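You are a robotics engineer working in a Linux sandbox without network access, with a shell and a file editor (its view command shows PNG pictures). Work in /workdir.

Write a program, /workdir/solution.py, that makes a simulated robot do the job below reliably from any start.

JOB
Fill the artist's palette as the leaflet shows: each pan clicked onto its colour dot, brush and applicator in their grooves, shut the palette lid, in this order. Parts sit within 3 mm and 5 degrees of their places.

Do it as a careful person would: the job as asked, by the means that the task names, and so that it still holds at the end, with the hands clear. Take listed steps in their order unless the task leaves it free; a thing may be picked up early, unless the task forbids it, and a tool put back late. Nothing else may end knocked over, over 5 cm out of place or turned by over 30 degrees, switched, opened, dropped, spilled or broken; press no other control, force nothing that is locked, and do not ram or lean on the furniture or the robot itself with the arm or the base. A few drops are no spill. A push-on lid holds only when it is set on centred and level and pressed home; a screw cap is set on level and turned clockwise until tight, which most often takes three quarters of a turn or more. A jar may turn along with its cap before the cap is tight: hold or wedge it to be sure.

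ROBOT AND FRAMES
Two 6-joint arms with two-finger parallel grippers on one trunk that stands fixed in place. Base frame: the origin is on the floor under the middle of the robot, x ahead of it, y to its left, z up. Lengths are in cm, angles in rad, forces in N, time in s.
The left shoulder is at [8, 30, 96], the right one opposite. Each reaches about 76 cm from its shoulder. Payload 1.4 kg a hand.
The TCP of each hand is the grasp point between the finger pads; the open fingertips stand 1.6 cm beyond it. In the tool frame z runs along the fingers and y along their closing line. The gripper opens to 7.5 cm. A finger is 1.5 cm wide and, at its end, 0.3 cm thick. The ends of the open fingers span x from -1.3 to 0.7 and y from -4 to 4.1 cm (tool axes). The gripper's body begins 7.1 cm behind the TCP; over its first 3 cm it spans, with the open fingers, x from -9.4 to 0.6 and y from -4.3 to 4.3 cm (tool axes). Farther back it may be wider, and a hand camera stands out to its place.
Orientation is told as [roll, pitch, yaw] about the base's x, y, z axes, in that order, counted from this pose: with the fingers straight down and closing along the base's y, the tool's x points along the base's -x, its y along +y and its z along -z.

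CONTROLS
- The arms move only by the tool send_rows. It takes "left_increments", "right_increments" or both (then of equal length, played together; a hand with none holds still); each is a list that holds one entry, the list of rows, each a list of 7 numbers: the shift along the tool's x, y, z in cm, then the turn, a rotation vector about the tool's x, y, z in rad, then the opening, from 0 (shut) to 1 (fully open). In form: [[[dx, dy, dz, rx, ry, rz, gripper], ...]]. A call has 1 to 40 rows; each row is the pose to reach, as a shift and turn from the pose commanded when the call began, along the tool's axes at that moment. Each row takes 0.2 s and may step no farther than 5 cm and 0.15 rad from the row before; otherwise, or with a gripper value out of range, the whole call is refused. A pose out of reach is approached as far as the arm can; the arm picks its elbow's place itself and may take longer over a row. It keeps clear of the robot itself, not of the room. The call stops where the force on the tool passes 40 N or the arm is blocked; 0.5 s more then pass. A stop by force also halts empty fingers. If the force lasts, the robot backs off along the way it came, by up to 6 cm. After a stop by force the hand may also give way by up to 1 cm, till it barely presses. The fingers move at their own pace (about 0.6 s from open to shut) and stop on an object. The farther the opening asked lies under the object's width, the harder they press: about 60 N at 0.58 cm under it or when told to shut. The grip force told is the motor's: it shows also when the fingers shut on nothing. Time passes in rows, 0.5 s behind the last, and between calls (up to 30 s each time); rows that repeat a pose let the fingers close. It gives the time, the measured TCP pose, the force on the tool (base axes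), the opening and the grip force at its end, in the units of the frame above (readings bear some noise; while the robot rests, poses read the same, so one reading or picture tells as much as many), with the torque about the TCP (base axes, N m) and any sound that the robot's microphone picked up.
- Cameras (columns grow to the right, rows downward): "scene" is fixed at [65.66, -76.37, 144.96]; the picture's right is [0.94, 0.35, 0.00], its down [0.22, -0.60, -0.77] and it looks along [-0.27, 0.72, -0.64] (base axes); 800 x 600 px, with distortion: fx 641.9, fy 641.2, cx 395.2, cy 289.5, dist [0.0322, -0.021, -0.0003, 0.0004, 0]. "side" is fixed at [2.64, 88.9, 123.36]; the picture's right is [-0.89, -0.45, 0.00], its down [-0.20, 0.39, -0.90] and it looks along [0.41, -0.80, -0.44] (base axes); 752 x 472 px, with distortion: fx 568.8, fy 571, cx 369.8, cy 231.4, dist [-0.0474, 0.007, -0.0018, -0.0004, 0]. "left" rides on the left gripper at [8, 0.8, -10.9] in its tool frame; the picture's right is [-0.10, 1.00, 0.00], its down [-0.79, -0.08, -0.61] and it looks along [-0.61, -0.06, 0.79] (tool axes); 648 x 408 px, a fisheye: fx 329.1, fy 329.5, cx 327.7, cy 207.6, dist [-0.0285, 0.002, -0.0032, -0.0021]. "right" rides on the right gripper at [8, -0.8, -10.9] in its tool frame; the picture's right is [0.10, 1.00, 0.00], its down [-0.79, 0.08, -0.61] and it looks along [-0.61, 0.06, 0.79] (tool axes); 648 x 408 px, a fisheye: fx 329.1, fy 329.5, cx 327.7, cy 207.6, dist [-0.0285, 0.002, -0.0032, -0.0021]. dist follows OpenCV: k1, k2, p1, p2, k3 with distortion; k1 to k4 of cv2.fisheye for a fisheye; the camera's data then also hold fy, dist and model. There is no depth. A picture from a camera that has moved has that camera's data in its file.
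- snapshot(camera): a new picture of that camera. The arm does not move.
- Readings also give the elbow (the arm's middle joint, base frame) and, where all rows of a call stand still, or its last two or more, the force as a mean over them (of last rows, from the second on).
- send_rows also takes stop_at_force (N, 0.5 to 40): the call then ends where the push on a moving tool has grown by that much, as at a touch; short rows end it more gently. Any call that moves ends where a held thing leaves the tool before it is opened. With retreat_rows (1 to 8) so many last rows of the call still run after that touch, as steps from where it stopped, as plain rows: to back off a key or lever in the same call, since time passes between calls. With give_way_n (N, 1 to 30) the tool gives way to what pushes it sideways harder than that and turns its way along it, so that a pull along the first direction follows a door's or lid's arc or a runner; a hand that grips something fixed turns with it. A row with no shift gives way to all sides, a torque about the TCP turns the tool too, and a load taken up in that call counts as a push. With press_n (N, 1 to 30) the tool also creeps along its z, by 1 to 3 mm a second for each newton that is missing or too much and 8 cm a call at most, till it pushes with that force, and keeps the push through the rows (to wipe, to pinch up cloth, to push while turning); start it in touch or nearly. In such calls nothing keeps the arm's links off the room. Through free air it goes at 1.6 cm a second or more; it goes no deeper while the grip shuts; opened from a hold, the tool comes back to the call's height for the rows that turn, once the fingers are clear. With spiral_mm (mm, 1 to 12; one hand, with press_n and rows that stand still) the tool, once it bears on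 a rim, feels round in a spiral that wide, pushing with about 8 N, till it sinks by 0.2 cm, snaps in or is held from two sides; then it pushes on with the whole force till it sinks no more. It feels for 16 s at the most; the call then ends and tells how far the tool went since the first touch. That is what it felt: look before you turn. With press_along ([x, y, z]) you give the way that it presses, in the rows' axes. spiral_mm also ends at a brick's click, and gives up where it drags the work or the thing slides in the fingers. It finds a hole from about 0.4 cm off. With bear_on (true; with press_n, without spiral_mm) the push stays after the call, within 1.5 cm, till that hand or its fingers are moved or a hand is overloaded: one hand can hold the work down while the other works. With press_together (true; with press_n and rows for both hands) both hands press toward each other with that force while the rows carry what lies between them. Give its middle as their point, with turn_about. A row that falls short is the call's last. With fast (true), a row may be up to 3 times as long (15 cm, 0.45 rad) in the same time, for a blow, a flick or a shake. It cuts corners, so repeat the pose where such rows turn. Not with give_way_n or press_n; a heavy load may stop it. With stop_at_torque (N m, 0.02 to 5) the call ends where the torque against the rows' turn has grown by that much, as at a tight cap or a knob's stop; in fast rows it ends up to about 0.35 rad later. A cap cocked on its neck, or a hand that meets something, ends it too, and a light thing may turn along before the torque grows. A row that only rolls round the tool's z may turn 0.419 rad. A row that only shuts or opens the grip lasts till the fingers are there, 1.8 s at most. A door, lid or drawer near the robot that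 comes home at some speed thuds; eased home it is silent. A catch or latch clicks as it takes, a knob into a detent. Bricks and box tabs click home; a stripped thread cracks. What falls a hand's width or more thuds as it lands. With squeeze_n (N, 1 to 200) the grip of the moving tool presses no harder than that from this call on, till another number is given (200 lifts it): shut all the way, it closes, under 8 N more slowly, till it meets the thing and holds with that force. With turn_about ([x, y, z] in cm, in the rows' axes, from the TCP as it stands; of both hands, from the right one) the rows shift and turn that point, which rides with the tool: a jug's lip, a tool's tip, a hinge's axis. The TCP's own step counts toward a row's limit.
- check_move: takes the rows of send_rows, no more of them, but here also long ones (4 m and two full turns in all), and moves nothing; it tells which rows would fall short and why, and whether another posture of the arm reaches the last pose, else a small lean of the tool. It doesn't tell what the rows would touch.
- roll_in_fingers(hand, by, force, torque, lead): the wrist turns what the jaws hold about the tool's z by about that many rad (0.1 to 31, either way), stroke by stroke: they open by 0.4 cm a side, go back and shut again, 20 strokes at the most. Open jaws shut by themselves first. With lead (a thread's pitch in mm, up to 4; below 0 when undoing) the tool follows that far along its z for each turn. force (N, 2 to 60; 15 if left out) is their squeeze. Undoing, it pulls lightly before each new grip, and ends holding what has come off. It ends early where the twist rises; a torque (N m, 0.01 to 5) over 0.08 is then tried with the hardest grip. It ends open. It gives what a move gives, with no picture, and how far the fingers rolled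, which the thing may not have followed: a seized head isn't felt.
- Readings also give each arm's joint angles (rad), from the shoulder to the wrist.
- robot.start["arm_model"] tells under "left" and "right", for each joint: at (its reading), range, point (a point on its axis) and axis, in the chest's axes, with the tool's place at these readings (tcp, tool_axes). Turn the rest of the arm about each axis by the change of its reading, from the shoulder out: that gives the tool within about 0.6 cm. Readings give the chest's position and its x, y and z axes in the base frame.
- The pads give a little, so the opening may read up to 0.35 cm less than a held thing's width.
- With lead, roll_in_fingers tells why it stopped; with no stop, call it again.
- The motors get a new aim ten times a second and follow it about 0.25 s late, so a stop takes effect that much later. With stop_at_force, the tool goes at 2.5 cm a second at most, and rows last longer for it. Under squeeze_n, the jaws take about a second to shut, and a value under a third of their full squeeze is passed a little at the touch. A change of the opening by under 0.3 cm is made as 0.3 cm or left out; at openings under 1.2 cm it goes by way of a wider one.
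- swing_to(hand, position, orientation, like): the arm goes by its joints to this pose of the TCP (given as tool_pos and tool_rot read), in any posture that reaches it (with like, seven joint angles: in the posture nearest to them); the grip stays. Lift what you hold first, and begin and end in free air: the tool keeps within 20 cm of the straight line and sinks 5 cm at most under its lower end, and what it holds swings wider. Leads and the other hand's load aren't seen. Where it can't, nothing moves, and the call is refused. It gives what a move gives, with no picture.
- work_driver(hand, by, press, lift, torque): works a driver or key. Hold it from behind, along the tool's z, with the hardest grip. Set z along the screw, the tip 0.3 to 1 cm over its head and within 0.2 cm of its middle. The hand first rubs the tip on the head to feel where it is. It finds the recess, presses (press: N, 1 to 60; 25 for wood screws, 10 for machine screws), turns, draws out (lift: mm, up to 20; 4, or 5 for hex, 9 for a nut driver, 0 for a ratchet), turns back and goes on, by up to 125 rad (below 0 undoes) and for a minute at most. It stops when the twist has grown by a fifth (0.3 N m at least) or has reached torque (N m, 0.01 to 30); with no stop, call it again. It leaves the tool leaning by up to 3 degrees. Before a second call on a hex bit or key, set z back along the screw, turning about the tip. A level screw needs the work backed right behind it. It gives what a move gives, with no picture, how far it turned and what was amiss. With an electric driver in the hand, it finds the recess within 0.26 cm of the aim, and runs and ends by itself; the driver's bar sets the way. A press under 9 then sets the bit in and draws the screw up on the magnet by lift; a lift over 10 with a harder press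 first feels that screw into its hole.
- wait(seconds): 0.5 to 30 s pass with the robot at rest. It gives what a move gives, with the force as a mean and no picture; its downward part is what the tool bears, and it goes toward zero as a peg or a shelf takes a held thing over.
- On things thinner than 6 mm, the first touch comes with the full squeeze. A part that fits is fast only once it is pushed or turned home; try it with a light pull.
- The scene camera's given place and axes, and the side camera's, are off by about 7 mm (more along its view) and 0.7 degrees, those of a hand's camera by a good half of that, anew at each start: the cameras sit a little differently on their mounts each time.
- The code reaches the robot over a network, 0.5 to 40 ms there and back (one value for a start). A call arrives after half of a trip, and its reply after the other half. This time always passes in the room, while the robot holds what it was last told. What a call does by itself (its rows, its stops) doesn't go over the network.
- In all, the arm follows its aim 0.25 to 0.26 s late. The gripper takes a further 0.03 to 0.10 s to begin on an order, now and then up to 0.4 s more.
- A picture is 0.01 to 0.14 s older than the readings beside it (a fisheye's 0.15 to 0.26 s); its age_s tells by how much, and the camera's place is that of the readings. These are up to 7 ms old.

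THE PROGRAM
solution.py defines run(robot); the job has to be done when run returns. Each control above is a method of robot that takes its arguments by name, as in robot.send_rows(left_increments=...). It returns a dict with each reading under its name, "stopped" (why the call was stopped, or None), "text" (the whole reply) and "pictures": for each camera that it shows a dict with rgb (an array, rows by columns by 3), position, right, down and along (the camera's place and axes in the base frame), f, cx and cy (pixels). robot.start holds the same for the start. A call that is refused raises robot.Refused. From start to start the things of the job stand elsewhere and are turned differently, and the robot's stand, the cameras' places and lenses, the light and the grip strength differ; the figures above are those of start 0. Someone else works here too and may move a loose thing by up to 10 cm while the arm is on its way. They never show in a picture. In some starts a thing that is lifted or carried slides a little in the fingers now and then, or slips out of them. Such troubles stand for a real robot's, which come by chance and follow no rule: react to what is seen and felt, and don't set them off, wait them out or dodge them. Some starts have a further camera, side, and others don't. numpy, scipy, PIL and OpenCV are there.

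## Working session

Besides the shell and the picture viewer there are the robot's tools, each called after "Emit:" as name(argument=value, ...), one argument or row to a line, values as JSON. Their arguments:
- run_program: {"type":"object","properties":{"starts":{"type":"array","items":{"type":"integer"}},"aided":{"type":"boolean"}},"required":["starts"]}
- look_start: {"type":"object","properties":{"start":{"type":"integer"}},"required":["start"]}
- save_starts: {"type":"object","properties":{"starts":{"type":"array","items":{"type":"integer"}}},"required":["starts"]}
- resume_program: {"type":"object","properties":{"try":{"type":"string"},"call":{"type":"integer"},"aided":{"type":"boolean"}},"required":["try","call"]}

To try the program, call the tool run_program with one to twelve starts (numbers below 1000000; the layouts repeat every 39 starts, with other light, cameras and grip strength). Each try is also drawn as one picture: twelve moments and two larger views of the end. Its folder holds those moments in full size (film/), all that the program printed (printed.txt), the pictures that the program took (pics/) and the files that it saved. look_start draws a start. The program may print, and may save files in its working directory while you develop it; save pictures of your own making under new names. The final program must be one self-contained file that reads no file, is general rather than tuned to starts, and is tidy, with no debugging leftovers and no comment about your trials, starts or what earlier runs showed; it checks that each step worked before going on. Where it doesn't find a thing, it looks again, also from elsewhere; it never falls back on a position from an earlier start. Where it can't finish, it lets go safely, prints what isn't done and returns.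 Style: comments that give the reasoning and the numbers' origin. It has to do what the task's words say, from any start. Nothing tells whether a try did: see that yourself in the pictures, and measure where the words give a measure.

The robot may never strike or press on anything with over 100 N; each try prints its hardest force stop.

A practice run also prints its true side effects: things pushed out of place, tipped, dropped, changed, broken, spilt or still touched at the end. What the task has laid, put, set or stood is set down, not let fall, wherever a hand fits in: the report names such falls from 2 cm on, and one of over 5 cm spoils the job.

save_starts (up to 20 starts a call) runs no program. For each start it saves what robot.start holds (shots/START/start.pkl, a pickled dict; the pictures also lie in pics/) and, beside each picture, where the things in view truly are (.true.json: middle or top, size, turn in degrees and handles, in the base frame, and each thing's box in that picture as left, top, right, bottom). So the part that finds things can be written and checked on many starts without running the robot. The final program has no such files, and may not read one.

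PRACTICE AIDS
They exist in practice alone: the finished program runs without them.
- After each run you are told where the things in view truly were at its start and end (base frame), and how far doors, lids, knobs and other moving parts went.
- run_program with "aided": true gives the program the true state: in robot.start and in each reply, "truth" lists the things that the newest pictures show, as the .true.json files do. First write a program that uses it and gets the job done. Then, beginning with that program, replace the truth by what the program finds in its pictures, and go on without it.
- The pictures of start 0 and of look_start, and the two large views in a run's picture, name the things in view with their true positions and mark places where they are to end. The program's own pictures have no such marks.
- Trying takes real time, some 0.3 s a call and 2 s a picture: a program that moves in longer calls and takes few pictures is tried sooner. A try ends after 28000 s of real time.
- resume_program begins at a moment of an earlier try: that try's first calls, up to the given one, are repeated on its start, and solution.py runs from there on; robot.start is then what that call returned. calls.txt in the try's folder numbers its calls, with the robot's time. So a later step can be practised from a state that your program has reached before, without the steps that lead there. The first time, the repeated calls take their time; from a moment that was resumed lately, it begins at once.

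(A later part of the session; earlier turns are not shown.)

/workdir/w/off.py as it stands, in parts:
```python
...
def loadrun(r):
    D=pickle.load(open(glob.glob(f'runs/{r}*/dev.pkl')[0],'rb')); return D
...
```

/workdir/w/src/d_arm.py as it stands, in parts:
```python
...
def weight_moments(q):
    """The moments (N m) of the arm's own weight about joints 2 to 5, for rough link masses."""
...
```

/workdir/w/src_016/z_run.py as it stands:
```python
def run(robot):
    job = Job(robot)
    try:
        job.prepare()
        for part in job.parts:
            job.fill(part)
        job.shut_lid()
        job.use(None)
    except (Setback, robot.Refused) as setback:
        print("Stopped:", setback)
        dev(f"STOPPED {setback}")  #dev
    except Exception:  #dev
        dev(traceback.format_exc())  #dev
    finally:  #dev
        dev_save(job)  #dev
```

```bash
cd /workdir && sed -n 1,330p w/src/f_job.py
```

```text
# --------------------------------------------------------------------- the job

# The palette may stand anywhere on the table before the robot; this is the middle of the search.
SEARCH_MIDDLE, SEARCH_REACH = np.array([45.0, 15.0, 75.4]), 22
CALIBRATION_VIEWS = 10
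BAND_CONTRAST = 8   # grey levels; a stick's band shows 20 to 40, the bare groove next to none
RIM_Z = -0.15       # a held part's underside that gets lower than this has entered its well
HOVER = 0.3         # of a held part's underside over the palette while it is lined up


class Job:
    def __init__(self, robot):
        self.robot = robot
        self.parts = [Part(*entry) for entry in LEAFLET]
        self.arms = [Arm(robot, side) for side in BASES]
        self.room = None
        self.working = None             # the arm that is out of its parking place
        self.fixed_cameras = {}         # name: place, axes and colour cast
        self.lost_at = None             # where the hand was at the last setback
        self.troubled = False           # whether a setback has yet to be cleared up
        self.shut = False

    # ---- getting ready

    def prepare(self):
        for arm in self.arms:
            tcp, axes = arm.command
            with suppress(Setback):     # up over everything, or as far as the wrist lets it
                arm.send(inverse(np.r_[tcp[:2], 7.0], axes)[None])
            arm.swing(*self.parking(arm))
        origin = self.find_palette()
        dev(f"origin {origin}")  #dev
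        self.room = Room(origin, self.parts, self.arms)
        for arm in self.arms:
            arm.model = Calibration(arm.side, origin)
            arm.pose = self.parking_pose(arm)
        views = [view for arm in self.arms for view in self.calibrate(arm)]
        origin = np.mean([BASES[arm.side] - arm.model.stand()[0] for arm in self.arms], 0)
        self.room = Room(origin, self.parts, self.arms)
        self.adopt_fixed_cameras(origin)
        leaflet = locate_leaflet(views, self.parts)
        if leaflet:
            self.room.leaflet = leaflet_box(*leaflet)
        self.search(self.parts, views + self.fixed_views())

    @staticmethod
    def parking(arm):
        """High up and turned outward, clear of the other arm and of the scene camera's view."""
        heading = rot(2, 0.85 if arm.side == "left" else -0.85)
        return heading @ [24.0, 0, 4.0], heading @ FINGERS_DOWN

    def parking_pose(self, arm):
        tcp, axes = self.parking(arm)
        return np.r_[arm.model.stand()[0] + tcp + axes @ TIP, np.arctan2(tcp[1], tcp[0]), 0, 0]

    def use(self, arm):
        """Park the arm that was at work, if it is not this one."""
        if self.working not in (None, arm):
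            self.working.move(self.room.way(self.working, self.parking_pose(self.working)))
        self.working = arm

    def find_palette(self):
        """The palette's origin in the base frame, to a centimetre or two."""
        def pictures():
            fixed = [name for name in ("scene", "side") if name in self.robot.start["pictures"]]
            for name in fixed:
                yield self.robot.start["pictures"][name]
                yield self.robot.snapshot(camera=name)["pictures"][name]
            for arm, inward in zip(self.arms, (-1, 1)):
                for heading in (0.3, 0.8):
                    arm.swing(rot(2, inward * heading) @ [20, 0, 6.0], rot(2, inward * heading) @ FINGERS_DOWN)
                    picture = self.robot.snapshot(camera=arm.side)["pictures"][arm.side]
                    arm.swing(*self.parking(arm))
                    yield picture

        for picture in pictures():
            view, score = search_palette(as_told(picture, SEARCH_MIDDLE), self.parts, SEARCH_REACH, [0], [0])
            dev(f"palette score {score:.2f}")  #dev
            if score > 0.55:
                return picture["position"] - view.position
        raise Setback("no camera shows the palette")

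    def adopt_fixed_cameras(self, origin):
        """Place the fixed cameras that show the palette by it, which takes out most of their error."""
        for name in ("scene", "side"):
            if name in self.robot.start["pictures"]:
                picture = self.robot.snapshot(camera=name)["pictures"][name]
                view, score = search_palette(as_told(picture, origin), self.parts, 4, [0], [0])
                if score > 0.5:
                    self.fixed_cameras[name] = view.position, view.axes, colour_cast(view)

    def fixed_views(self):
        return [View(balanced(self.robot.snapshot(camera=name)["pictures"][name], cast), position, axes)
                for name, (position, axes, cast) in self.fixed_cameras.items()]

    def lookouts(self, arm, targets, margin):
        """Random free poses, and how sharply the hand's camera would show the targets from each."""
        radius, heading, z, turn, tilt = self.room.random.uniform(
            [18, -1.5, 4, -1.6, -0.35], [60, 1.5, 20, 1.6, 0.7], (4000, 5)).T
        base = arm.model.stand()[0]
        poses = np.stack([base[0] + radius * np.cos(heading), base[1] + radius * np.sin(heading), z,
                          heading + turn, tilt, 0 * z], -1)
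        poses = poses[within(TABLE, poses, 3)]
        poses = poses[self.room.clearance(arm, poses, FULL_OPENING) > margin]
        blank = arm.view(self.robot.start["pictures"][arm.side], arm.q, FULL_OPENING)
        views = (View(blank.picture, *arm.model.camera(q), blank.hidden) for q in arm.model.joints(poses))
        return poses, np.array([self.sharpness(view, targets) for view in views])

    def sharpness(self, view, points):
        """Pixels per cm with which a view shows points; the lid's frame and pane halve their worth."""
        shown = view.shows(view.project(points)) & (unit(view.position - points)[:, 2] > 0.4)
        shown &= ~self.room.hides(view.position, points)
        return shown * sharpness(view, points) / (1 + hidden_by(lid_box(self.room.lid), view.position, points))

    def look_from(self, arm, pose, margin=0.9):
        """The view from a pose; None if no way leads there."""
        self.use(arm)
        arm.opening = FULL_OPENING
        try:
            way = self.room.way(arm, raised(pose, 1.2), margin)
        except Setback:
            return None
        arm.settle(pose, way)
        return arm.look()

    def fix_camera(self, view):
        """The view as the palette alone places it, and the covariance; by a wide search if need be, else None."""
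        _, step, covariance, share = fit_palette(view, self.parts, np.array([0.5, 0.03]), (8, 5, 3, 2, 2))
        if share < 0.65:
            view, _ = search_palette(view, self.parts, 5, (-1.5, 0, 1.5), np.radians([-6, -3, 0, 3, 6]))
            view = fit_palette(view, self.parts, np.array([1, 0.06]), (10, 8, 5, 3, 2))[0]
            _, step, covariance, share = fit_palette(view, self.parts, np.array([1, 0.06]), (3, 2, 2))
        return (view.moved(step), covariance) if share >= 0.65 else None

    def corrected(self, view):
        """A calibrated view, corrected by the palette's edges if they show.

        It is mostly within a millimetre or two, but twice that where a gear's play has changed sides.
        """
        fits = [fit_palette(view, self.parts, np.array(spread), reaches)
                for spread, reaches in (((0.15, 0.003), (4, 3, 2, 2)), ((0.3, 0.006), (10, 6, 4, 3, 2, 2)))]
        fixed, _, _, share = fits[int(fits[1][3] > fits[0][3] + 0.05)]
        dev(f"  palette share {fits[0][3]:.2f} {fits[1][3]:.2f}", 1 + (share > 0.55))  #dev
        return fixed if share > 0.45 else view

    def calibrate(self, arm):
        """Look at the palette in very different postures. Gives the views, for the search for parts."""
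        wells = np.array([part.home[:3] for part in self.parts])
        poses, sharp = self.lookouts(arm, wells, 2.5)
        worth = np.minimum(sharp, 9).mean(1)
        poses = poses[worth > 0.6 * np.sort(worth)[-20]]
        postures = arm.model.joints(poses) * [2, 1.5, 1.5, 1, 1, 0.6]
        novelty = np.full(len(poses), 9.0)
        taken = []
        for _ in range(3 * CALIBRATION_VIEWS):
            # The first moves may be off by 4 cm, so they keep that far from everything.
            margin = max(1.5, 5.0 - 1.2 * len(arm.model.fixes))
            room = self.room.clearance(arm, poses, FULL_OPENING)
            best = np.argmax(np.where(room > margin, novelty, 0) + 0.01 * room - 0.3 * np.abs(poses[:, 4]) * (not taken))
            novelty = np.minimum(novelty, np.linalg.norm(postures - postures[best], axis=1))
            view = self.look_from(arm, poses[best], margin)
            if view is None:
                continue
            taken.append((view.picture, arm.q, arm.gap))
            fix = self.fix_camera(view)
            if fix:
                dev(f"  cal {arm.side} {poses[best]} off {fix[0].position - view.position} {np.degrees(turn_vector(fix[0].axes @ view.axes.T))}")  #dev
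                arm.model.add(arm.q, *fix)
            if len(arm.model.fixes) == CALIBRATION_VIEWS:
                break
        else:
            raise Setback(f"the {arm.side} camera does not show the palette clearly")
        tips = locate_fingertips([View(picture, *arm.model.mount()) for picture, _, _ in taken], FULL_OPENING)
        if tips is None:
            raise Setback(f"the {arm.side} camera does not show the fingertips")
        arm.model.tips = taken[0][0], tips
        arm.model.fit()
        dev_model(arm)  #dev
        arm.cast = np.median([colour_cast(arm.view(*shot)) for shot in taken], 0)
        return [arm.view(*shot) for shot in taken]

    # ---- finding parts

    def sightings(self, view, area=TABLE, strays=()):
        """The loose parts that a view shows on the table, and the strays among them on the palette."""
        found = find_parts(view, [part for part in self.parts if not part.done], area)
        if strays:
            found += find_parts(view, strays, FIXTURE, on_palette=True)
        for sighting in found:
            # The fixed cameras are placed to 7 mm only, so a hand's camera has the better word.
            sighting.quality *= 1 if view.picture["model"] == "fisheye" else 0.45
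        return [s for s in found if not self.room.hides(view.position, s.place[:3] + UP)
                and all(distance_to(p.kind.body, p.home, s.place) > -0.6 for p in self.parts
                        if p.done and p.kind is s.kind and mismatch(s.tone, p, s.shade) < 3.5)]

    def note(self, sightings, last_places, wanted):
        """Update the parts' places. One that isn't wanted is moved only on the word of a good sighting."""
        named = name_sightings(sightings, last_places)
        for part, sighting in named.items():
            if part in wanted or sighting.quality > 5:
                part.place = sighting.place
        return named

    def search(self, wanted, views, near=None):
        """Find these parts: in the given views, then from wherever most of the unseen table shows."""
        cells = grid(np.add(TABLE, [2, -9, 2, -2]), TABLE_Z + 1, 3.0).reshape(-1, 3)
        unseen = np.ones(len(cells))
        if near is not None:
            apart = np.linalg.norm((cells - near[:3])[:, :2], axis=1)
            unseen = 0.02 + np.exp(-0.5 * (apart / 8) ** 2) + 5 * (apart < 3)
        last_places = {part: part.place for part in self.parts if not part.done}
        strays = wanted if near is not None and within(FIXTURE, near, 12) else ()
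        found, options = [], None

        def chance(sharp):
            return np.clip((sharp - 2.5) / 5, 0, 0.7)

        for looks in range(16):
            for view in views:
                found += self.sightings(view, strays=strays)
                unseen *= 1 - chance(self.sharpness(view, cells)) * (view.picture["model"] == "fisheye")
            named = self.note(found, last_places, wanted)
            missing = [part for part in wanted if part not in named or named[part].quality < 3.5 - 0.5 * looks]
            dev(f"search: missing {[(p.name, p in named) for p in missing]} unseen {unseen.sum():.0f}")  #dev
            if not missing:
                break
            if looks == 0:
                for part in missing:
                    if part in named:       # glimpsed: a closer look is due
                        unseen += 10 * (np.linalg.norm(cells - part.place[:3], axis=1) < 3)
                options = {arm: self.lookouts(arm, cells, 1.5) for arm in self.room.free_arms()}
            gains = {arm: chance(sharp) @ unseen * (1.2 if arm is self.working else 1)
                     for arm, (_, sharp) in options.items()}
            arm = max(gains, key=lambda a: gains[a].max())
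            poses, sharp = options[arm]
            views = list(filter(None, [self.look_from(arm, poses[gains[arm].argmax()])]))
            sharp[gains[arm].argmax()] = 0
            if looks % 5 == 1:
                views += self.fixed_views()
        for part in wanted:
            if part not in named:
                part.place = None
        dev_parts(self)  #dev

    def spot(self, arm, part):
        """Look for a part under the hand, and farther if it is gone. Gives how far off it lay."""
        view, before = arm.look(), part.place
        x, y = before[:2]
        last_places = {other: other.place for other in self.parts if not other.done}
        # Whatever has been put beside it is noted too, so that the fingers keep clear of it.
        found = self.sightings(view, (x - 9, x + 9, y - 9, y + 9))
        found += filter(None, [confirm(view, part, before, expected=True)])
        if part not in self.note(found, last_places, [part]):
            dev(f"  spot: {part.name} not there {part.vouched}")  #dev
            if part.vouched:
                return 0.0
            self.search([part], [view], before)
            part.vouched = part.place is not None and np.linalg.norm((part.place - before)[:2]) < 0.6
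            return np.inf
        period = 2 * np.pi if part.kind is BRUSH else np.pi
        part.place[3] = before[3] + (0 if part.kind.body.round else wrap(part.place[3] - before[3], period))
        dev(f"  spot moved {part.place - before} {dev_truth(part, part.place)}", 1 + (np.linalg.norm(part.place - before) < 0.5))  #dev
        return np.linalg.norm((part.place - before) * [1, 1, 0, part.kind.lever])

    # ---- moving parts

    def attempt(self, what, step):
        """Clear up after the last setback, then take a step. Gives whether it went well."""
        try:
            self.recover()
            step()
            return True
        except (Setback, self.robot.Refused) as setback:
            print(f"{what}: {setback}")
            dev(f"SETBACK {what}: {setback}")  #dev
            self.troubled = True
            return False

    def fill_palette(self):
        """All pans, then the brush, then the applicator. A pan that fails gets a second turn after the others."""
        pans, sticks = self.parts[:-2], self.parts[-2:]
        for pan in pans * 2:
            self.fill(pan)
        for _ in range(3):
            for stick in sticks:
                if all(part.done for part in self.parts[:self.parts.index(stick)]):
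                    self.fill(stick)
            if not all(part.done for part in self.parts):
                break
            if self.attempt("last look", lambda: self.inspect(sticks)):
                return
        raise Setback("the palette is not full")

    def fill(self, part):
        """Bring one part into its well, starting over from where it lies after each setback."""
        setbacks = 0
        for _ in range(30):
            if part.done or setbacks == 6:
                break
            self.room.whim = 0.7 * setbacks
            setbacks += not self.attempt(part.name, lambda: self.advance(part))

    def inspect(self, sticks):
        """No snap holds the sticks, so see that they still lie in their grooves."""
        arm = self.working
        poses, sharp = self.lookouts(arm, np.array([stick.home[:3] for stick in sticks]), 2)
        view = self.look_from(arm, poses[sharp.min(1).argmax()]) or arm.look()
        view = self.corrected(view)
        for stick in sticks:
            place, contrast = slide_stick(view, stick, stick.home, 2.0)
            dev(f"inspect {stick.name} {place - stick.home} {contrast:.1f}")  #dev
            if contrast < BAND_CONTRAST or np.linalg.norm(place - stick.home) > 0.6:
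                stick.done, stick.place, self.lost_at = False, None, stick.home
                raise Setback(f"the {stick.name} does not show in its groove")

    def advance(self, part):
        """Do the next thing that brings a part nearer to its well."""
        if part.place is None:
            self.search([part], [], self.lost_at)
        if part.place is None:
            raise Setback("it is nowhere to be seen")
        for room, push in self.approaches():
            plan = room.rake(part, *push) if push else room.next_leg(part)
            if plan and (room.lid, room.helper) != (self.room.lid, self.room.helper):
                return self.arrange_lid(room)
            if plan:
                return self.rake(part, *plan) if push else self.carry(part, *plan)
        self.search([part], [], part.place)     # a poor view may have misplaced it
        raise Setback("it lies out of reach")
```

```bash
cd /workdir && sed -n 331,640p w/src/f_job.py; cat w/src/z_run.py
```

```text
    def approaches(self):
        """Ways to get at a part, the surest first: the lid's state, and for a push its margin and if part way will do.

        A part may lie behind the lid or too far out. A grip is surer than a push,
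        and the less the lid has to be moved for either, the better.
        """
        now = self.room
        yield now.opened(), None
        rooms = [now] + [now.with_lid(lid) for lid in LID_STAYS if lid < now.lid - 0.1]
        yield from product(rooms, [None])
        yield from product(rooms, [(0.6, False)])
        if not now.helper:
            strokes = [(arm, now.with_lid(LID_START).lid_stroke([arm], LID_LOW)) for arm in self.arms]
            rooms = [now.with_lid(stroke[1], arm, stroke[2]) for arm, stroke in strokes if stroke] + rooms
        for push in (None, (0.6, False), (0.4, True), (0.1, True)):
            yield from product(rooms, [push])

    def recover(self):
        """After a setback, set down what is still held, right where the hand is, and lift the hand clear.

        Each move goes as far as it can, since whatever stopped the arm may still be in its way.
        """
        arm, troubled, self.troubled = self.working, self.troubled, False
        if not troubled or arm is None:
            return
        self.lost_at = arm.pose = arm.actual()
        if len(arm.load) and arm.gap > 0.5:
            corners = arm.pose[:3] + (arm.load - TIP) @ pose_axes(arm.pose).T
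            floor = 0 if within(FIXTURE, corners).any() else TABLE_Z
            with suppress(Setback):
                arm.move(line(arm.pose, raised(arm.pose, min(0, floor - corners[:, 2].min())), 0.4))
        with suppress(Setback):
            self.release(arm, min(FULL_OPENING, arm.gap + 1))
        if not arm.in_step:
            with suppress(Setback):
                self.use(None)
            arm.swing(*self.parking(arm))
            arm.pose, self.working = self.parking_pose(arm), None

    def rake(self, part, arm, poses):
        """Push a part along the table. A close look comes first, lest the finger land on its rim."""
        dev(f"{part.name}: {arm.side} rakes {poses[0]} by {(poses[-1] - poses[0])[:2]} lid {np.degrees(self.room.lid):.0f}")  #dev
        before = part.place
        self.search([part], [], before)
        if part.place is None or np.linalg.norm((part.place - before)[:2]) > 0.4:
            return
        self.use(arm)
        arm.opening = 0
        arm.settle(poses[0], self.room.way(arm, raised(poses[0], 1.5)), rise=1.5, tolerance=0.2)
        dev_shot(arm)  #dev
        back = poses[-1] + 0.6 * (poses[0] - poses[1])
        part.place = part.place + np.r_[poses[-1, :3] - poses[1, :3], 0]
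        arm.move([*line(poses[0], poses[-1], 0.3), poses[-1], poses[-1]])
        dev(f"  raked, tip off {(arm.actual() - arm.pose)[:3]}")  #dev
        dev_shot(arm)  #dev
        arm.move([back, *line(back, raised(back, 1.5), 0.5)])
        expected = part.place  #dev
        self.search([part], [], part.place)
        dev(f"  part off {None if part.place is None else part.place - expected}")  #dev

    def carry(self, part, arm, pick, drop, home):
        """Take a part with the pose pick and set it down with the pose drop, on the table or at home."""
        kind, planned, turn = part.kind, part.place, pick[3] - part.place[3]
        width, skew = float(grip_width(kind, turn)), 0 if kind.body.round else wrap(turn, np.pi / 2)
        dev(f"{part.name}: {arm.side} {pick[:2].round()} tilt {np.degrees(pick[4]):.0f} skew {skew:.2f} to {'home' if home else drop[:2]} t={arm.clock:.0f}")  #dev
        self.use(arm)
        arm.opening = open_for(width, skew)
        above = raised(pick, TRAVEL_Z - pick[2])
        arm.settle(raised(above, -0.6), self.room.way(arm, above), rise=0.6)
        if self.spot(arm, part) > 1.0:
            return
        pick = carried(pick, planned, part.place)
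        if self.room.clearance(arm, raised(pick, np.array([0, 1.2])), arm.opening, part).min() < -0.35:
            return                      # something now lies where a finger was to go
        arm.settle(pick, rise=1.6, tolerance=0.15, lever=2)
        arm.grip(0)
        part.vouched = False
        self.check_grip(arm, width, skew)
        # The pads centre the part and square it to their faces; along them it stays where it lay.
        miss = (arm.actual() - pick)[:3] @ rot(2, pick[3]) * [1, 0, 1]
        dev(f"  gripped gap {arm.gap} miss {miss}", 2)  #dev
        held, part.place = part.place + [0, 0, 0, skew], None
        arm.load = (put(kind.body.outline(1.5)[0], held) - pick[:3]) @ pose_axes(pick) + TIP
        laid, drop = carried(held, pick, drop), drop + np.r_[rot(2, drop[3]) @ miss, 0, 0, 0]
        arm.move(line(pick, raised(pick, TRAVEL_Z + 0.4 - pick[2]), 0.8))
        lift = WELL_DEPTH + HOVER if home else 0.4
        arm.settle(raised(drop, lift), self.room.way(arm, raised(drop, TRAVEL_Z - drop[2])),
                   rise=max(0.8, TRAVEL_Z - drop[2] - lift), tolerance=0.3 if home else np.inf)
        if home:
            return self.seat(arm, part, drop, width)
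        self.check_grip(arm, width, skew)
        arm.move(line(arm.pose, raised(drop, -0.4 if within(FIXTURE, held) else -0.15), 0.2))
        self.release(arm, open_for(width, skew))
        part.place = np.r_[laid[:2], TABLE_Z, laid[3]]

    def check_grip(self, arm, width, skew=0.0):
        # The pads give by up to 0.35 cm.
        if not width - 0.45 < arm.gap < width + 0.25 + 2 * abs(skew):
            raise Setback(f"the fingers are {arm.gap:.1f} cm apart, not {width:.1f}")

    def release(self, arm, opening):
        arm.load = np.zeros((0, 3))
        arm.grip(opening)
        arm.move(line(arm.pose, raised(arm.pose, max(0.5, TRAVEL_Z + 0.5 - arm.pose[2])), 0.6))

    def seat(self, arm, part, pose, width):
        """Put a held part into its well, for which this is the pose, and press it home."""
        arm.heard = ""
        try:
            self.insert(arm, part, (part.home, pose), width)
            self.release(arm, width + 0.9)
            if not (part.kind.pan and "snap" in arm.heard):
                self.press_home(arm, part, pose)
        finally:
            # Whatever else happened, a pan that has snapped is never gripped again: it would lift the palette.
            part.done |= part.kind.pan and "snap" in arm.heard
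            if part.done:
                part.place = part.home

    def look_round(self, arm, part, place):
        """The hand's view and pose as the palette shows them, leaving aside what a part at this place covers."""
        view, pose = arm.look(), arm.actual()
        rims = View(view.picture, view.position, view.axes, view.hidden.copy())
        rims.hide(np.concatenate([put(part.kind.body.outline(0.8, 0.3)[0], place, z) for z in (0, part.kind.height)]))
        fixed = self.corrected(rims)
        turn = fixed.axes @ view.axes.T
        pose[:4] = *(fixed.position + turn @ (pose[:3] - view.position)), pose[3] + turn_vector(turn)[2]
        return View(view.picture, fixed.position, fixed.axes, view.hidden), pose

    def see_held(self, arm, part, hold, bearing=False):
        """A hold is a part's place and the hand's pose that goes with it. Gives the present one, as seen.

        One picture can't tell near and high from far and low, unless the part is bearing on the well's rim.
        """
        view, pose = self.look_round(arm, part, carried(*hold, arm.actual()))
        expected, spread = carried(*hold, pose), (0.25, 0.25, 0.06, 0.01)
        dev(f"  bearing at {expected[2]:.2f} {dev_truth(part, expected)}", 1 + (expected[2] < -0.25)) if bearing else 0  #dev
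        if bearing and expected[2] > RIM_Z:
            expected[2], spread = 0.0, (0.3, 0.3, 0.01, 0.01)
        if part.kind.pan:
            place, share = fit_part(view, part, expected, spread, (10, 6, 3, 2, 2))
        else:
            place, share = slide_stick(view, part, expected, 2.0)
        if share < (0.3 if part.kind.pan else BAND_CONTRAST):
            place = expected
        dev(f"  held at {(place - part.home) * [1, 1, 1, 57.3 * (part.kind.lever > 0)]} share {share:.2f} inhand {np.r_[(place - expected)[:3] @ rot(2, pose[3]), 57.3 * (place - expected)[3]]} model {(pose - arm.actual())[:3]} {dev_truth(part, place)}", 1 + (share > 0.25 and np.linalg.norm(place - expected) < 0.3 and not (bearing and expected[2] == 0)))  #dev
        dev_held(arm, part, expected, place, place)  #dev
        return place, pose

    def insert(self, arm, part, hold, width):
        """Line a held part up with its well in pictures that show both, and lower it till it is seen to enter."""
        lever, hover = part.kind.lever, part.home + [0, 0, WELL_DEPTH + HOVER, 0]
        tries = 0
        for looks in range(12):
            self.check_grip(arm, width)
            hold, reached = self.see_held(arm, part, hold), arm.actual()
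            # The rims lead in by half a millimetre more than the wells' own room.
            if np.linalg.norm((hover - hold[0]) * [1, 1, 0, lever]) < 0.06 + 0.015 * looks or looks == 11:
                arm.move(line(arm.pose, raised(arm.pose, part.home[2] - hold[0][2] - 0.1), 0.2))
                with arm.pushing(4):
                    hold, reached = self.see_held(arm, part, hold, bearing=True), arm.actual()
                tries += 1
                if hold[0][2] < RIM_Z or tries == 3 or looks == 11:
                    return
            goal = hover if lever else np.r_[hover[:3], hold[0][3]]
            arm.settle(carried(reached, hold[0], goal), tolerance=0.05, lever=lever)

    def press_home(self, arm, part, pose):
        """See that a part lies at its well, then press it down with the shut fingertips."""
        kind = part.kind
        view, _ = self.look_round(arm, part, part.home + [0, 0, 0.3, 0])
        start = part.home + [0, 0, 0.1 * kind.pan, 0]           # a pan stands on its catch till it is pressed
        place, share = fit_part(view, part, start, (0.3, 0.3, 0.02, 0.03), (8, 5, 3, 2))
        error = np.linalg.norm((place - part.home) * [1, 1, 0, kind.lever])
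        dev(f"  released after {sum(h['name'] == part.name for h in DEV['held'])}: err {place - start} share {share:.2f} {dev_truth(part, place)}", 1 + (error < 0.15 and share > 0.3))  #dev
        part.place, part.vouched = np.r_[place[:2], ON_PALETTE_Z, place[3]], True
        # Pressed, a pan finds its way in from several millimetres off.
        if error > (0.8 if kind.pan else 0.35):
            raise Setback(f"it lies {error:.1f} cm off its well")
        if not kind.pan and slide_stick(view, part, part.home, 0.6)[1] < BAND_CONTRAST:
            part.place = None
            raise Setback("it does not show in its groove")
        top = part.home[2] + kind.height + TIP_CORNER * abs(np.sin(pose[4]))
        arm.opening = 0
        arm.settle(raised(pose, top + 0.5 - pose[2]), rise=1.2)
        arm.move(line(arm.pose, raised(arm.pose, -0.55), 0.2))
        if kind.pan:
            # Most pans snap at 16 N, but the joints' friction may take half of a push.
            for force in (16, 23, 30, 36):
                with arm.pushing(force):
                    dev(f"  push {force} heard {arm.heard}", 1 + (force <= 16))  #dev
                if "snap" in arm.heard:
                    break
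        else:
            with arm.pushing(7):
                proud = self.look_round(arm, part, part.home)[1][2] - top
                dev(f"  stick proud {proud:.2f} {dev_truth(part, part.home)}")  #dev
            part.done = proud < 0.15    # with one end on the rim it holds the fingertips 0.25 higher
        arm.move(line(arm.pose, raised(arm.pose, TRAVEL_Z + 0.5 - arm.pose[2]), 0.8))
        if not (part.done or "snap" in arm.heard):
            raise Setback("it has not gone home")

    # ---- the lid

    def lead_lid(self, goal, arms):
        """Lead the lid toward an angle with one stroke. Gives the arm, still at the lid, and its poses."""
        stroke = self.room.lid_stroke(arms, goal)
        if stroke is None:
            raise Setback("no hand reaches the lid")
        arm, reached, poses = stroke
        dev(f"lid {np.degrees(self.room.lid):.0f} to {np.degrees(reached):.0f}: {arm.side} {poses[0]}")  #dev
        self.use(arm)
        arm.opening = CAGE
        arm.move(self.room.way(arm, backed_off(poses[0], 5)))
        arm.move([*line(arm.pose, poses[0], 0.8), poses[0], *poses, *[poses[-1]] * 3])
        self.room.lid = reached
        dev_shot(arm)  #dev
        return arm, poses

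    def leave_lid(self, arm):
        """Draw the fingers off the lid's edge, and see where it has got to."""
        arm.move(line(arm.pose, backed_off(arm.pose, 5), 0.3))
        self.see_lid(arm)

    def see_lid(self, arm):
        """Find the lid's angle; if the clasp does not show, look where it should be and where it may have fallen."""
        views = [arm.look(), *self.fixed_views()]
        for angle in (self.room.lid, self.room.lid, 0, LID_OPEN, np.pi / 2, None):
            seen = locate_lid(views)
            if seen is not None:
                self.room.lid = LID_OPEN if seen > LID_OPEN - 0.1 else max(seen, 0)
                return
            if angle is not None:
                poses, sharp = self.lookouts(arm, on_lid(CLASP + np.outer([-3, 0, 3], [0, 1, 0]), angle), 3)
                views += filter(None, [self.look_from(arm, poses[sharp.min(1).argmax()], 2)])
        raise Setback("no camera shows the lid's clasp")

    def swing_lid(self, goal):
        """Stand the lid at an angle that the hinge holds, or lay it back on its stop."""
        for _ in range(5):
            if self.room.lid < LID_STAYS[-1] / 2:
                raise Setback("the lid has fallen shut")
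            if abs(goal - self.room.lid) < 0.1 or min(goal, self.room.lid) > LID_WIDE:
                return
            # The lid trails the middle between the fingers by 1 to 7 degrees.
            self.leave_lid(self.lead_lid(goal - 0.06 * (goal < self.room.lid), self.arms)[0])
        raise Setback("the lid does not follow the fingers")

    def arrange_lid(self, room):
        """Take the lid toward the state that it has in that room."""
        if self.room.helper:
            self.lift_lid()
        elif room.helper:
            self.swing_lid(LID_START)
            self.room.helper, self.room.stroke = self.lead_lid(LID_LOW, [room.helper])
            self.working = None
        else:
            self.swing_lid(room.lid)

    def lift_lid(self):
        """If a hand bears the lid, let it go back up the way it came."""
        arm, stroke = self.room.helper, self.room.stroke
        if arm:
            self.use(arm)
            self.room.lid, self.room.helper = LID_START, None
            arm.move([*stroke[::-1], *[stroke[0]] * 3])
            self.leave_lid(arm)

    def shut_lid(self):
        """Lower the lid on a finger, and draw that out when it is all but down."""
        def lower():
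            if self.room.lid > LID_STAYS[-1] / 2:
                self.swing_lid(min(self.room.lid, LID_STAYS[-1]))
                self.leave_lid(self.lead_lid(0.05, self.arms)[0])
            else:
                self.see_lid(self.working or self.arms[0])

        for _ in range(4):
            self.shut = self.attempt("lid", lower) and self.room.lid < 0.07
            if self.shut:
                return
        raise Setback("the lid is not seen to be shut")

    # ---- the whole

    def work(self):
        self.prepare()
        self.fill_palette()
        self.shut_lid()

    def withdraw(self):
        """Leave the lid standing by itself and the hands parked."""
        if self.room:
            self.lift_lid()
            self.use(None)
def run(robot):
    job = Job(robot)
    job.attempt("stopped", job.work)
    for _ in range(3):
        if job.attempt("withdrawing", job.withdraw):
            break
    left = [f"the {part.name} is not in its place" for part in job.parts if not part.done]
    left += ["the lid is not shut"] * (not job.shut)
    print("Not done: " + "; ".join(left) if left else "The palette is filled and shut.")
```

```bash
cd /workdir && cat w/lg.sh w/sub.py w/q1.py && grep -n "red pan" runs/019_start50/dev.txt | cut -c1-200 && awk '/^red pan/{f=1} f&&c++<30' runs/019_start50/dev.txt | cut -c1-220
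```

```text
#!/bin/bash
# short view of a run's log
for f in runs/$1*/dev.txt; do echo "== $f"; grep -v '^~\|^  cal\|^model\|^   resid\|^parts off\|^search\|^palette score\|^origin\|^leaflet' $f | awk '/^[a-z ]*: (left|right) \[/{h=$0;next} {if(h){print h;h=""} print}' | sed 's/the commanded pose.*//' | cut -c1-${2:-170} | head -${3:-40}; done
def sub(f,*pairs):
    s=open('/workdir/w/src/'+f).read()
    for a,b in pairs:
        assert a in s,(f,a); s=s.replace(a,b)
    open('/workdir/w/src/'+f,'w').write(s)
def between(f,a,b,new):
    s=open('/workdir/w/src/'+f).read(); i=s.index(a); j=s.index(b,i+1) if b else len(s)
    open('/workdir/w/src/'+f,'w').write(s[:i]+new+s[j:])
from off import *
ims=[];lab=[]
for a in sys.argv[1:]:
    r,k=a.split(':'); D=loadrun(r); ims.append(runview(D,int(k))[1].rgb[...,::-1].clip(0,255).astype(np.uint8)); lab.append(a)
mont(ims,min(3,len(ims)),labels=lab)
69:~parts: cream pan [-10.  11.]; beige pan [-19.2 -23.4]; orange pan [ 2.9 19.1]; brown pan [ 18.4 -51.6]; pink pan [  7.7 -44. ]; red pan [12.   6.8]; purple pan [-17.5 -15.1]; black pan [-4.5 28.9]
168:~parts: brown pan [ 18.  -51.3]; pink pan [  7.7 -44. ]; red pan [12.   6.8]; purple pan [-17.5 -15.1]; black pan [-4.5 28.9]; yellow pan [-18.9 -44.5]; green pan [-21.1  15.9]; teal pan [ -5.3 -3
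248:red pan: left [12.  7.] tilt -18 skew 0.00 to home t=590
252:red pan: left [13.  7.] tilt 33 skew 0.00 to [-18.78  -5.13] t=598
260:red pan: left [-19.  -5.] tilt 0 skew 0.00 to home t=631
red pan: left [12.  7.] tilt -18 skew 0.00 to home t=590
~  settle err [-0.32 -0.08 -0.82  0.29] lag [ 0.16 -0.65 -0.3  -0.33  0.25  0.26]
~  picture 50 t=598 real=527
  spot moved [1.19 0.21 0.   0.  ] [vs truth [1.1  0.16 0.05] tilt 0]
red pan: left [13.  7.] tilt 33 skew 0.00 to [-18.78  -5.13] t=598
~  settle err [0.62 0.08 1.31 0.13] lag [ 0.21  0.21  0.18 -0.19  0.54  0.29]
~  picture 51 t=609 real=534
  spot moved [-0.95 -0.22 -0.    0.  ] [vs truth [ 0.15 -0.07  0.05] tilt 0]
~  settle err [ 0.22  0.09  0.43 -0.32] lag [ 0.01  0.51  0.43 -0.25  0.07 -0.05]
~  settle err [-0.05  0.04  0.09  0.16] lag [-0.    0.69  0.33 -0.38  0.2   0.05]
~  gripped gap 2.44 miss [-0.16 -0.   -0.34]
~  settle err [-0.22  0.1  -0.21 -0.14] lag [-0.06  0.34  0.41 -0.82  0.14 -0.14]
red pan: left [-19.  -5.] tilt 0 skew 0.00 to home t=631
~  settle err [ 0.04 -0.06 -0.11  0.25] lag [ 0.13  0.34  0.16 -0.26  0.39  0.3 ]
~  picture 52 t=636 real=550
~  spot moved [-0.02  0.02 -0.    0.  ] [vs truth [-0.07 -0.03  0.05] tilt 0]
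~  settle err [ 0.01  0.08 -0.03  0.14] lag [-0.23  0.45 -0.08  0.03  0.05  0.08]
~  gripped gap 2.47 miss [-0.15  0.   -0.19]
~  settle err [ 0.04 -0.12  0.03 -0.19] lag [-0.05  0.09  0.67 -0.47  0.15  0.07]
~  picture 53 t=649 real=558
~  palette share 0.90 0.89
~  held at [-0.35 -0.09  0.88 -0.  ] share 0.70 inhand [-0.03 -0.02 -0.03  0.  ] model [-0.37  0.06  0.08] [vs truth [-0.1  -0.04  0.03] tilt 1]
~  settle err [-0.06 -0.09 -0.01  0.06] lag [ 0.02  0.03  0.75 -0.62  0.03  0.21]
~  settle err [-0.08  0.03 -0.1  -0.12] lag [ 0.14  0.16  0.28 -0.33  0.38  0.2 ]
~  settle err [ 0.08  0.03  0.11 -0.12] lag [ 0.01  0.22  0.43 -0.37  0.12 -0.05]
~  settle err [ 0.06 -0.02  0.01  0.28] lag [ 0.04 -0.05  0.97 -0.7   0.25  0.27]
~  settle err [-0.11 -0.01 -0.21 -0.28] lag [ 0.08  0.03  0.31 -0.18  0.2   0.02]
~  picture 54 t=664 real=570
~  palette share 0.90 0.92
~  held at [-0.13 -0.02  0.54 -0.  ] share 0.70 inhand [ 0.02  0.   -0.02  0.  ] model [-0.4   0.05  0.05] [vs truth [-0.08 -0.07 -0.01] tilt 1]
```

```bash
cd /workdir && cat w/p8.py | head -80; cat w/devlib.py
```

```text
from off import *
from multiprocessing import Pool
def job(st):
    o,parts,room,arms=world(st); J=Job.__new__(Job); J.room=room; J.arms=arms; J.parts=parts; txt=[]; t0=time.time()
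    def carry(part,arm,pick,drop,home):
        if home: part.done=True; tl.append(np.degrees(pick[4])); part.place=part.home; return
        skew=0 if part.kind.body.round else wrap(pick[3]-part.place[3],np.pi/2)
        txt.append(f'relay{np.degrees(pick[4]):.0f}'+('' if part.kind.body.round else f'/{np.degrees(skew):.0f}/{np.linalg.norm((pick-part.place.tolist().__add__([0,0]))[:2]):.1f}'))
        part.place=carried(part.place+[0,0,0,skew],pick,drop)
    def slide(part,arm,poses):
        txt.append(f'[{part.name} {part.place[:2].round()} {arm.side[0]} rake {(poses[-1]-poses[0])[:2].round()} {np.degrees(poses[0,3:]).round()}]'); part.place=part.place+np.r_[(poses[-1]-poses[1])[:3],0]
    def arrange(r):
        room.lid,room.helper,room.stroke=r.lid,r.helper,r.stroke; txt.append(f'LID{np.degrees(r.lid):.0f}'+(r.helper.side[0] if r.helper else ''))
    J.carry,J.rake,J.arrange_lid=carry,slide,arrange; J.search=lambda *a:0; tl=[]
    for p in parts:
        for _ in range(12):
            if p.place is None or p.done: break
            try: J.advance(p)
            except Setback as s: txt.append(f'FAIL {p.name} {p.place[:2].round()}'); break
        else: txt.append(f'LOOP {p.name}')
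        p.place=p.home; p.done=True
    return f'{st} {time.time()-t0:.0f}s tilt{max(tl):.0f} '+' '.join(txt)
if __name__=='__main__':
    for t in Pool(2).imap(job,[int(a) for a in sys.argv[1:]] or range(39)): print(t,flush=True)
import pickle, time, traceback
np.set_printoptions(linewidth=200, suppress=True, precision=2)
DEV = dict(log=[], truth={}, n=0, held=[], t0=time.time(), origin=None)
DEVJOB = []
def dev(text, level=1):
    print(('~' if level > 1 else '') + text, file=open('dev.txt', 'a'))
def dev_reply(arm, reply):
    arm.clock = reply['clock']; arm.force = reply[arm.side + '_contact_force']
    if reply.get('heard'): dev(f"HEARD {reply['heard']} t={arm.clock}", 1 + ('snap' in str(reply['heard'])))
    if reply.get('stopped'): dev(f"STOP {reply['stopped'][:90]} F {arm.force}")
def dev_picture(arm, picture):
    DEV['log'].append(dict(side=arm.side, q=arm.q, gap=arm.gap, x=arm.model.x.copy(), base=arm.model.base, pose=arm.pose, t=arm.clock, load=len(arm.load),
                           parts=[(None if p.place is None else p.place.copy(), p.done) for p in DEVJOB[0].parts] if DEVJOB else None,
                           truth={k: (t['centre'], t.get('yaw'), t.get('tilt')) for k, t in DEV['truth'].items()},
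                           picture=dict(picture, rgb=cv2.imencode('.png', picture['rgb'])[1])))
    dev(f"  picture {len(DEV['log']) - 1} t={arm.clock:.0f} real={time.time() - DEV['t0']:.0f}", 2)
class DevRobot:
    def __init__(s, r): s.r = r; s.Refused = r.Refused; s.start = r.start; s.note(r.start)
    def note(s, rep):
        for t in rep.get('truth') or []: DEV['truth'][t['name']] = t
        return rep
    def __getattr__(s, k): return lambda **kw: s.note(getattr(s.r, k)(**kw))
def dev_name(p): return {'brush': 'palette brush', 'applicator': 'shadow applicator'}.get(p.name, p.name.replace(' pan', ' eye shadow pan').replace('blusher', 'blusher pan'))
def dev_truth(part, place):
    t = DEV['truth'].get(dev_name(part))
    if t is None or DEV['origin'] is None: return ''
    e = place[:3] + DEV['origin'] + part.kind.height / 2 * UP - t['centre']
    a = '' if part.kind.body.round else f" a{np.degrees(wrap(place[3] - np.radians(t['yaw']), np.pi)):.1f}"
    return f"[vs truth {e}{a} tilt {t.get('tilt')}]"
def dev_model(arm):
    m = arm.model; x = m.x
    DEV['origin'] = np.r_[np.round(((BASES[arm.side] - m.base)[:2] - [3.25, 4.75]) / 5) * 5 + [3.25, 4.75], 75.4]
    q, p, a, w = (np.array(v) for v in zip(*m.fixes)); pc, ac = m.camera(q); e = p - pc; r = turn_vector(a @ ac.transpose(0, 2, 1))
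    tip = e + np.cross(r, m.tool(q)[0] - pc)
    dev(f"model {arm.side} off {np.degrees(x[:6])} base {m.stand()[0] + DEV['origin'] - BASES[arm.side]} lean {np.degrees(x[9:11])} mount {x[11:14]} {np.degrees(x[14:17])} sag {np.degrees(x[17:] + m.USUAL_SAG)}\n   resid tip {tip.std(0)} rot {np.degrees(r.std(0))} tips {(View(m.tips[0], *m.mount()).project(fingertips(7.5)) - m.tips[1]).ravel()}")
def dev_parts(job):
    dev('parts: ' + '; '.join(f"{p.name} {None if p.place is None else p.place[:2].round(1)}" for p in job.parts if not p.done), 2)
    dev('parts off: ' + '; '.join(f"{p.name} {dev_truth(p, p.place)}" for p in job.parts if not p.done and p.place is not None and dev_name(p) in DEV['truth']
        and np.linalg.norm(p.place[:2] + DEV['origin'][:2] - DEV['truth'][dev_name(p)]['centre'][:2]) > .35))
def dev_held(arm, part, expected, place, seen):
    DEV['held'].append(dict(k=len(DEV['log']) - 1, name=part.name, expected=expected, place=place, seen=seen, cast=arm.cast, truth=DEV['truth'].get(dev_name(part))))
def dev_state(job):
    return dict(parts=[(p.place, p.done) for p in job.parts], leaflet=job.room and job.room.leaflet, lid=job.room and job.room.lid,
                arms={a.side: dict(cast=a.cast, x=a.model and a.model.x, base=a.model and a.model.base, fixes=a.model and a.model.fixes) for a in job.arms})
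def dev_save(job):
    dev(f"END t={max(a.clock for a in job.arms):.0f} real={time.time() - DEV['t0']:.0f} done {sum(p.done for p in job.parts)} pictures {len(DEV['log'])}")
    pickle.dump(dict(DEV, state=dev_state(job)), open('dev.pkl', 'wb'))
_init = Job.__init__
def _newinit(self, robot): _init(self, robot); DEVJOB[:] = [self]
Job.__init__ = _newinit
def dev_true_place(part):
    t = DEV['truth'].get(dev_name(part))
    return None if t is None else np.r_[np.array(t['centre'][:2]) - DEV['origin'][:2], TABLE_Z, np.radians(t['yaw'])]
def dev_note(**k): pass
def dev_shot(arm):
    if DEV.get('shots'): arm.robot.snapshot(camera='scene'); arm.look()
```

```bash
cd /workdir/w && cat off.py && cat > q20.py <<'E'
from off import *
D=loadrun('019_start50')
print(D['state']['leaflet'])
for k in (49,50,51,52):
    L=D['log'][k]; print(k,L['side'],np.degrees(L['q']).round(1),L['pose'].round(2),weight_moments(L['q']).round(2))
E
python q20.py && python q1.py 019_start50:50 019_start50:51; grep -n "leaflet\|^model" ../runs/019_start50/dev.txt | cut -c1-250; ls ../runs/019_start50/film
```

```text
import sys,pickle,time,os,glob; os.chdir("/workdir"); sys.path.insert(0,"/workdir/w")
for f in sorted(glob.glob('w/src/[a-y]_*.py')): exec(compile(open(f).read(),f,'exec'))
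from lidm import org; from mont import *
np.set_printoptions(linewidth=200,suppress=True,precision=3)
T=pickle.load(open('w/T.pkl','rb'))
def tname(p): return {'brush':'palette brush','applicator':'shadow applicator'}.get(p.name,p.name.replace(' pan',' eye shadow pan').replace('blusher','blusher pan'))
def dev(*a): pass
dev_reply=dev_picture=dev_model=dev_parts=dev_held=dev_truth=dev
class FA:
    def __init__(s,side,o): s.side=side; s.model=Calibration(side,o); s.model.x[10]=np.radians(-1); s.load=np.zeros((0,3)); s.opening=4.2
def world(st):
    o=org(st); parts=[Part(*a) for a in LEAFLET]
    for p in parts:
        t=T[st].get(tname(p))
        if t: p.place=np.r_[np.array(t['centre'][:2])-o[:2],TABLE_Z,np.radians(t['yaw'])]
    arms=[FA(n,o) for n in BASES]; return o,parts,Room(o,parts,arms),arms
import re
LEAF={int(a):(float(x),float(y)) if float(s)>.4 else (15.,-2.) for a,s,x,y in re.findall(r'(\d+):\(([\d.]+) x([\d.]+) a\S+ y([-\d.]+)\)',open('w/leaf.txt').read())}
_w=world
def world(st):
    o,parts,room,arms=_w(st); room.leaflet=leaflet_box(*LEAF[st]); return o,parts,room,arms
def loadrun(r):
    D=pickle.load(open(glob.glob(f'runs/{r}*/dev.pkl')[0],'rb')); return D
def runview(D,k):
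    L=D['log'][k]; a=Arm.__new__(Arm); a.side=L['side']; a.model=Calibration(a.side,BASES[a.side]-L['base']); a.model.x=L['x']; a.model.tips=1; a.q=L['q']; a.pose=L['pose']; a.cast=D['state']['arms'][a.side]['cast']
    return a,a.view(dict(L['picture'],rgb=cv2.imdecode(L['picture']['rgb'],1)),L['q'],L['gap'])
def show(v,pts=(),k=2,box=None,mask=True):
    im=cv2.resize(v.rgb[...,::-1].clip(0,255).astype(np.uint8),None,fx=k,fy=k,interpolation=cv2.INTER_CUBIC)
    if mask: cv2.drawContours(im,cv2.findContours(cv2.resize(v.hidden,None,fx=k,fy=k),cv2.RETR_LIST,cv2.CHAIN_APPROX_NONE)[0],-1,(255,120,0),1)
    for P,c in zip(pts,((0,0,255),(0,255,0),(255,0,255))):
        for u in (v.project(P)+.5)*k-.5: cv2.circle(im,tuple(np.round(u*8).astype(int)),8,c,-1,cv2.LINE_AA,3)
    if box: im=im[int(box[1]*k):int(box[3]*k),int(box[0]*k):int(box[2]*k)]
    return im
def runs(*pats): return [os.path.basename(os.path.dirname(f)) for p in pats for f in sorted(glob.glob(f'runs/{p}*/dev.pkl'))]
def truthparts(D,k,r):
    """parts with true places at picture k (brown blusher from the job's own belief)"""
    L=D['log'][k]; parts=[Part(*a) for a in LEAFLET]; st=int(r.split('start')[1])%39; o=org(st)
    for i,p in enumerate(parts):
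        t=(L.get('truth') or {}).get(tname(p))
        if t is None and tname(p) in T[st]: t=T[st][tname(p)]; t=(t['centre'],t['yaw'],0)
        if t: p.place=np.r_[np.array(t[0])-o-[0,0,p.kind.height/2],np.radians(t[1])]; p.tilt=t[2]; p.place[2]=TABLE_Z if p.place[2]<-1.2 else p.place[2]
        else:
            later=[l['parts'][i][0] for l in D['log'][k:] if l.get('parts') and l['parts'][i][0] is not None]
            p.place=later[0] if later else D['state']['parts'][i][0]
        p.done=bool(L.get('parts') and L['parts'][i][1])
    return parts
NOTES=[]
def dev_note(**k): NOTES.append(k)
def pics(*pats,hover=None):
    for r in runs(*pats):
        D=loadrun(r)
        if len(D['log'])<20: continue
        nl=[k for k,L in enumerate(D['log']) if L['side']=='right'][0]
        for k,L in enumerate(D['log']):
            if L.get('load') or (hover is not None and bool(L.get('hover'))!=hover): continue
            if k<2*nl+3: L['x']=D['state']['arms'][L['side']]['x']
            yield r,D,k,L
BB=pickle.load(open('w/BB.pkl','rb')); BB[18]=np.array([11.,-28,TABLE_Z,1.2])
_w2=world
def world(st):
    o,parts,room,arms=_w2(st)
    if BB[st] is not None: parts[14].place=BB[st].copy(); parts[14].place[2]=TABLE_Z
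    return o,parts,room,arms
def trueorigin(D):
    ps=[Part(*a) for a in LEAFLET]; d=[np.array(D['truth'][tname(p)]['centre'])-p.home[:3]-UP*p.kind.height/2 for p,(pl,done) in zip(ps,D['state']['parts']) if done and p.kind.pan and tname(p) in D['truth']]
    return np.median(d,0) if len(d)>2 else None
def heldrecs(*pats):
    for r in runs(*pats):
        D=loadrun(r); o=trueorigin(D)
        if o is None: continue
        for h in D['held']:
            if not h['truth']: continue
            L=D['log'][h['k']]; parts=[Part(*a) for a in LEAFLET]
            for p,(pl,done) in zip(parts,L['parts']): p.place,p.done=pl,done
            p=[p for p in parts if p.name==h['name']][0]
            yield r,D,h,L,parts,p,np.r_[np.array(h['truth']['centre'])-o-UP*p.kind.height/2,np.radians(h['truth']['yaw'])]
(array([27.426, 22.684,  9.098]), array([[ 0.865, -0.04 ,  0.5  ],
       [ 0.035,  0.999,  0.02 ],
       [-0.5  ,  0.   ,  0.866]]), array([ 6.15, 22.  , 15.5 ]))
49 left [-5.6 61.9 52.5 60.6  0.4 -5.8] [0.15 0.04 3.   0.   0.   0.  ] [12.63  5.21  0.08 -0.01]
50 left [  10.7   74.6   35.2   59.4   16.5 -111. ] [12.1   6.56  1.9   2.09 -0.31  0.  ] [13.54  5.43  0.24 -0.14]
51 left [ 3.7 58.7 61.2 21.2  9.4 15.4] [13.39  6.94  1.9  -0.26  0.58  0.  ] [12.97  5.78  0.76 -0.05]
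52 left [-20.6  25.9 119.   29.6  -0.   -6.3] [-19.    -5.     1.9   -0.26   0.     0.  ] [ 7.7   4.02  0.09 -0.  ]
33:model left off [-0.12  1.02  0.09  4.97  0.31  0.4 ] base [ 2.06 -0.01 -0.27] lean [ 0.04 -1.37] mount [ 0.33 -0.18 -0.07] [ 0.03 -0.17  0.03] sag [0.03 0.06 0.55 1.35]
65:model right off [ 0.07  0.18  0.62 -3.08  0.54 -1.01] base [-1.17 -0.03  0.24] lean [ 0.09 -1.08] mount [ 0.34 -0.32 -0.09] [ 0.2  -0.56 -0.11] sag [ 0.07 -0.03  0.68  1.33]
67:leaflet [ 0.66 15.5   0.19]
00_0s.png
01_60s.png
02_152s.png
03_260s.png
04_407s.png
05_777s.png
06_960s.png
07_1167s.png
08_1307s.png
09_1614s.png
10_1774s.png
11_1786s.png
```

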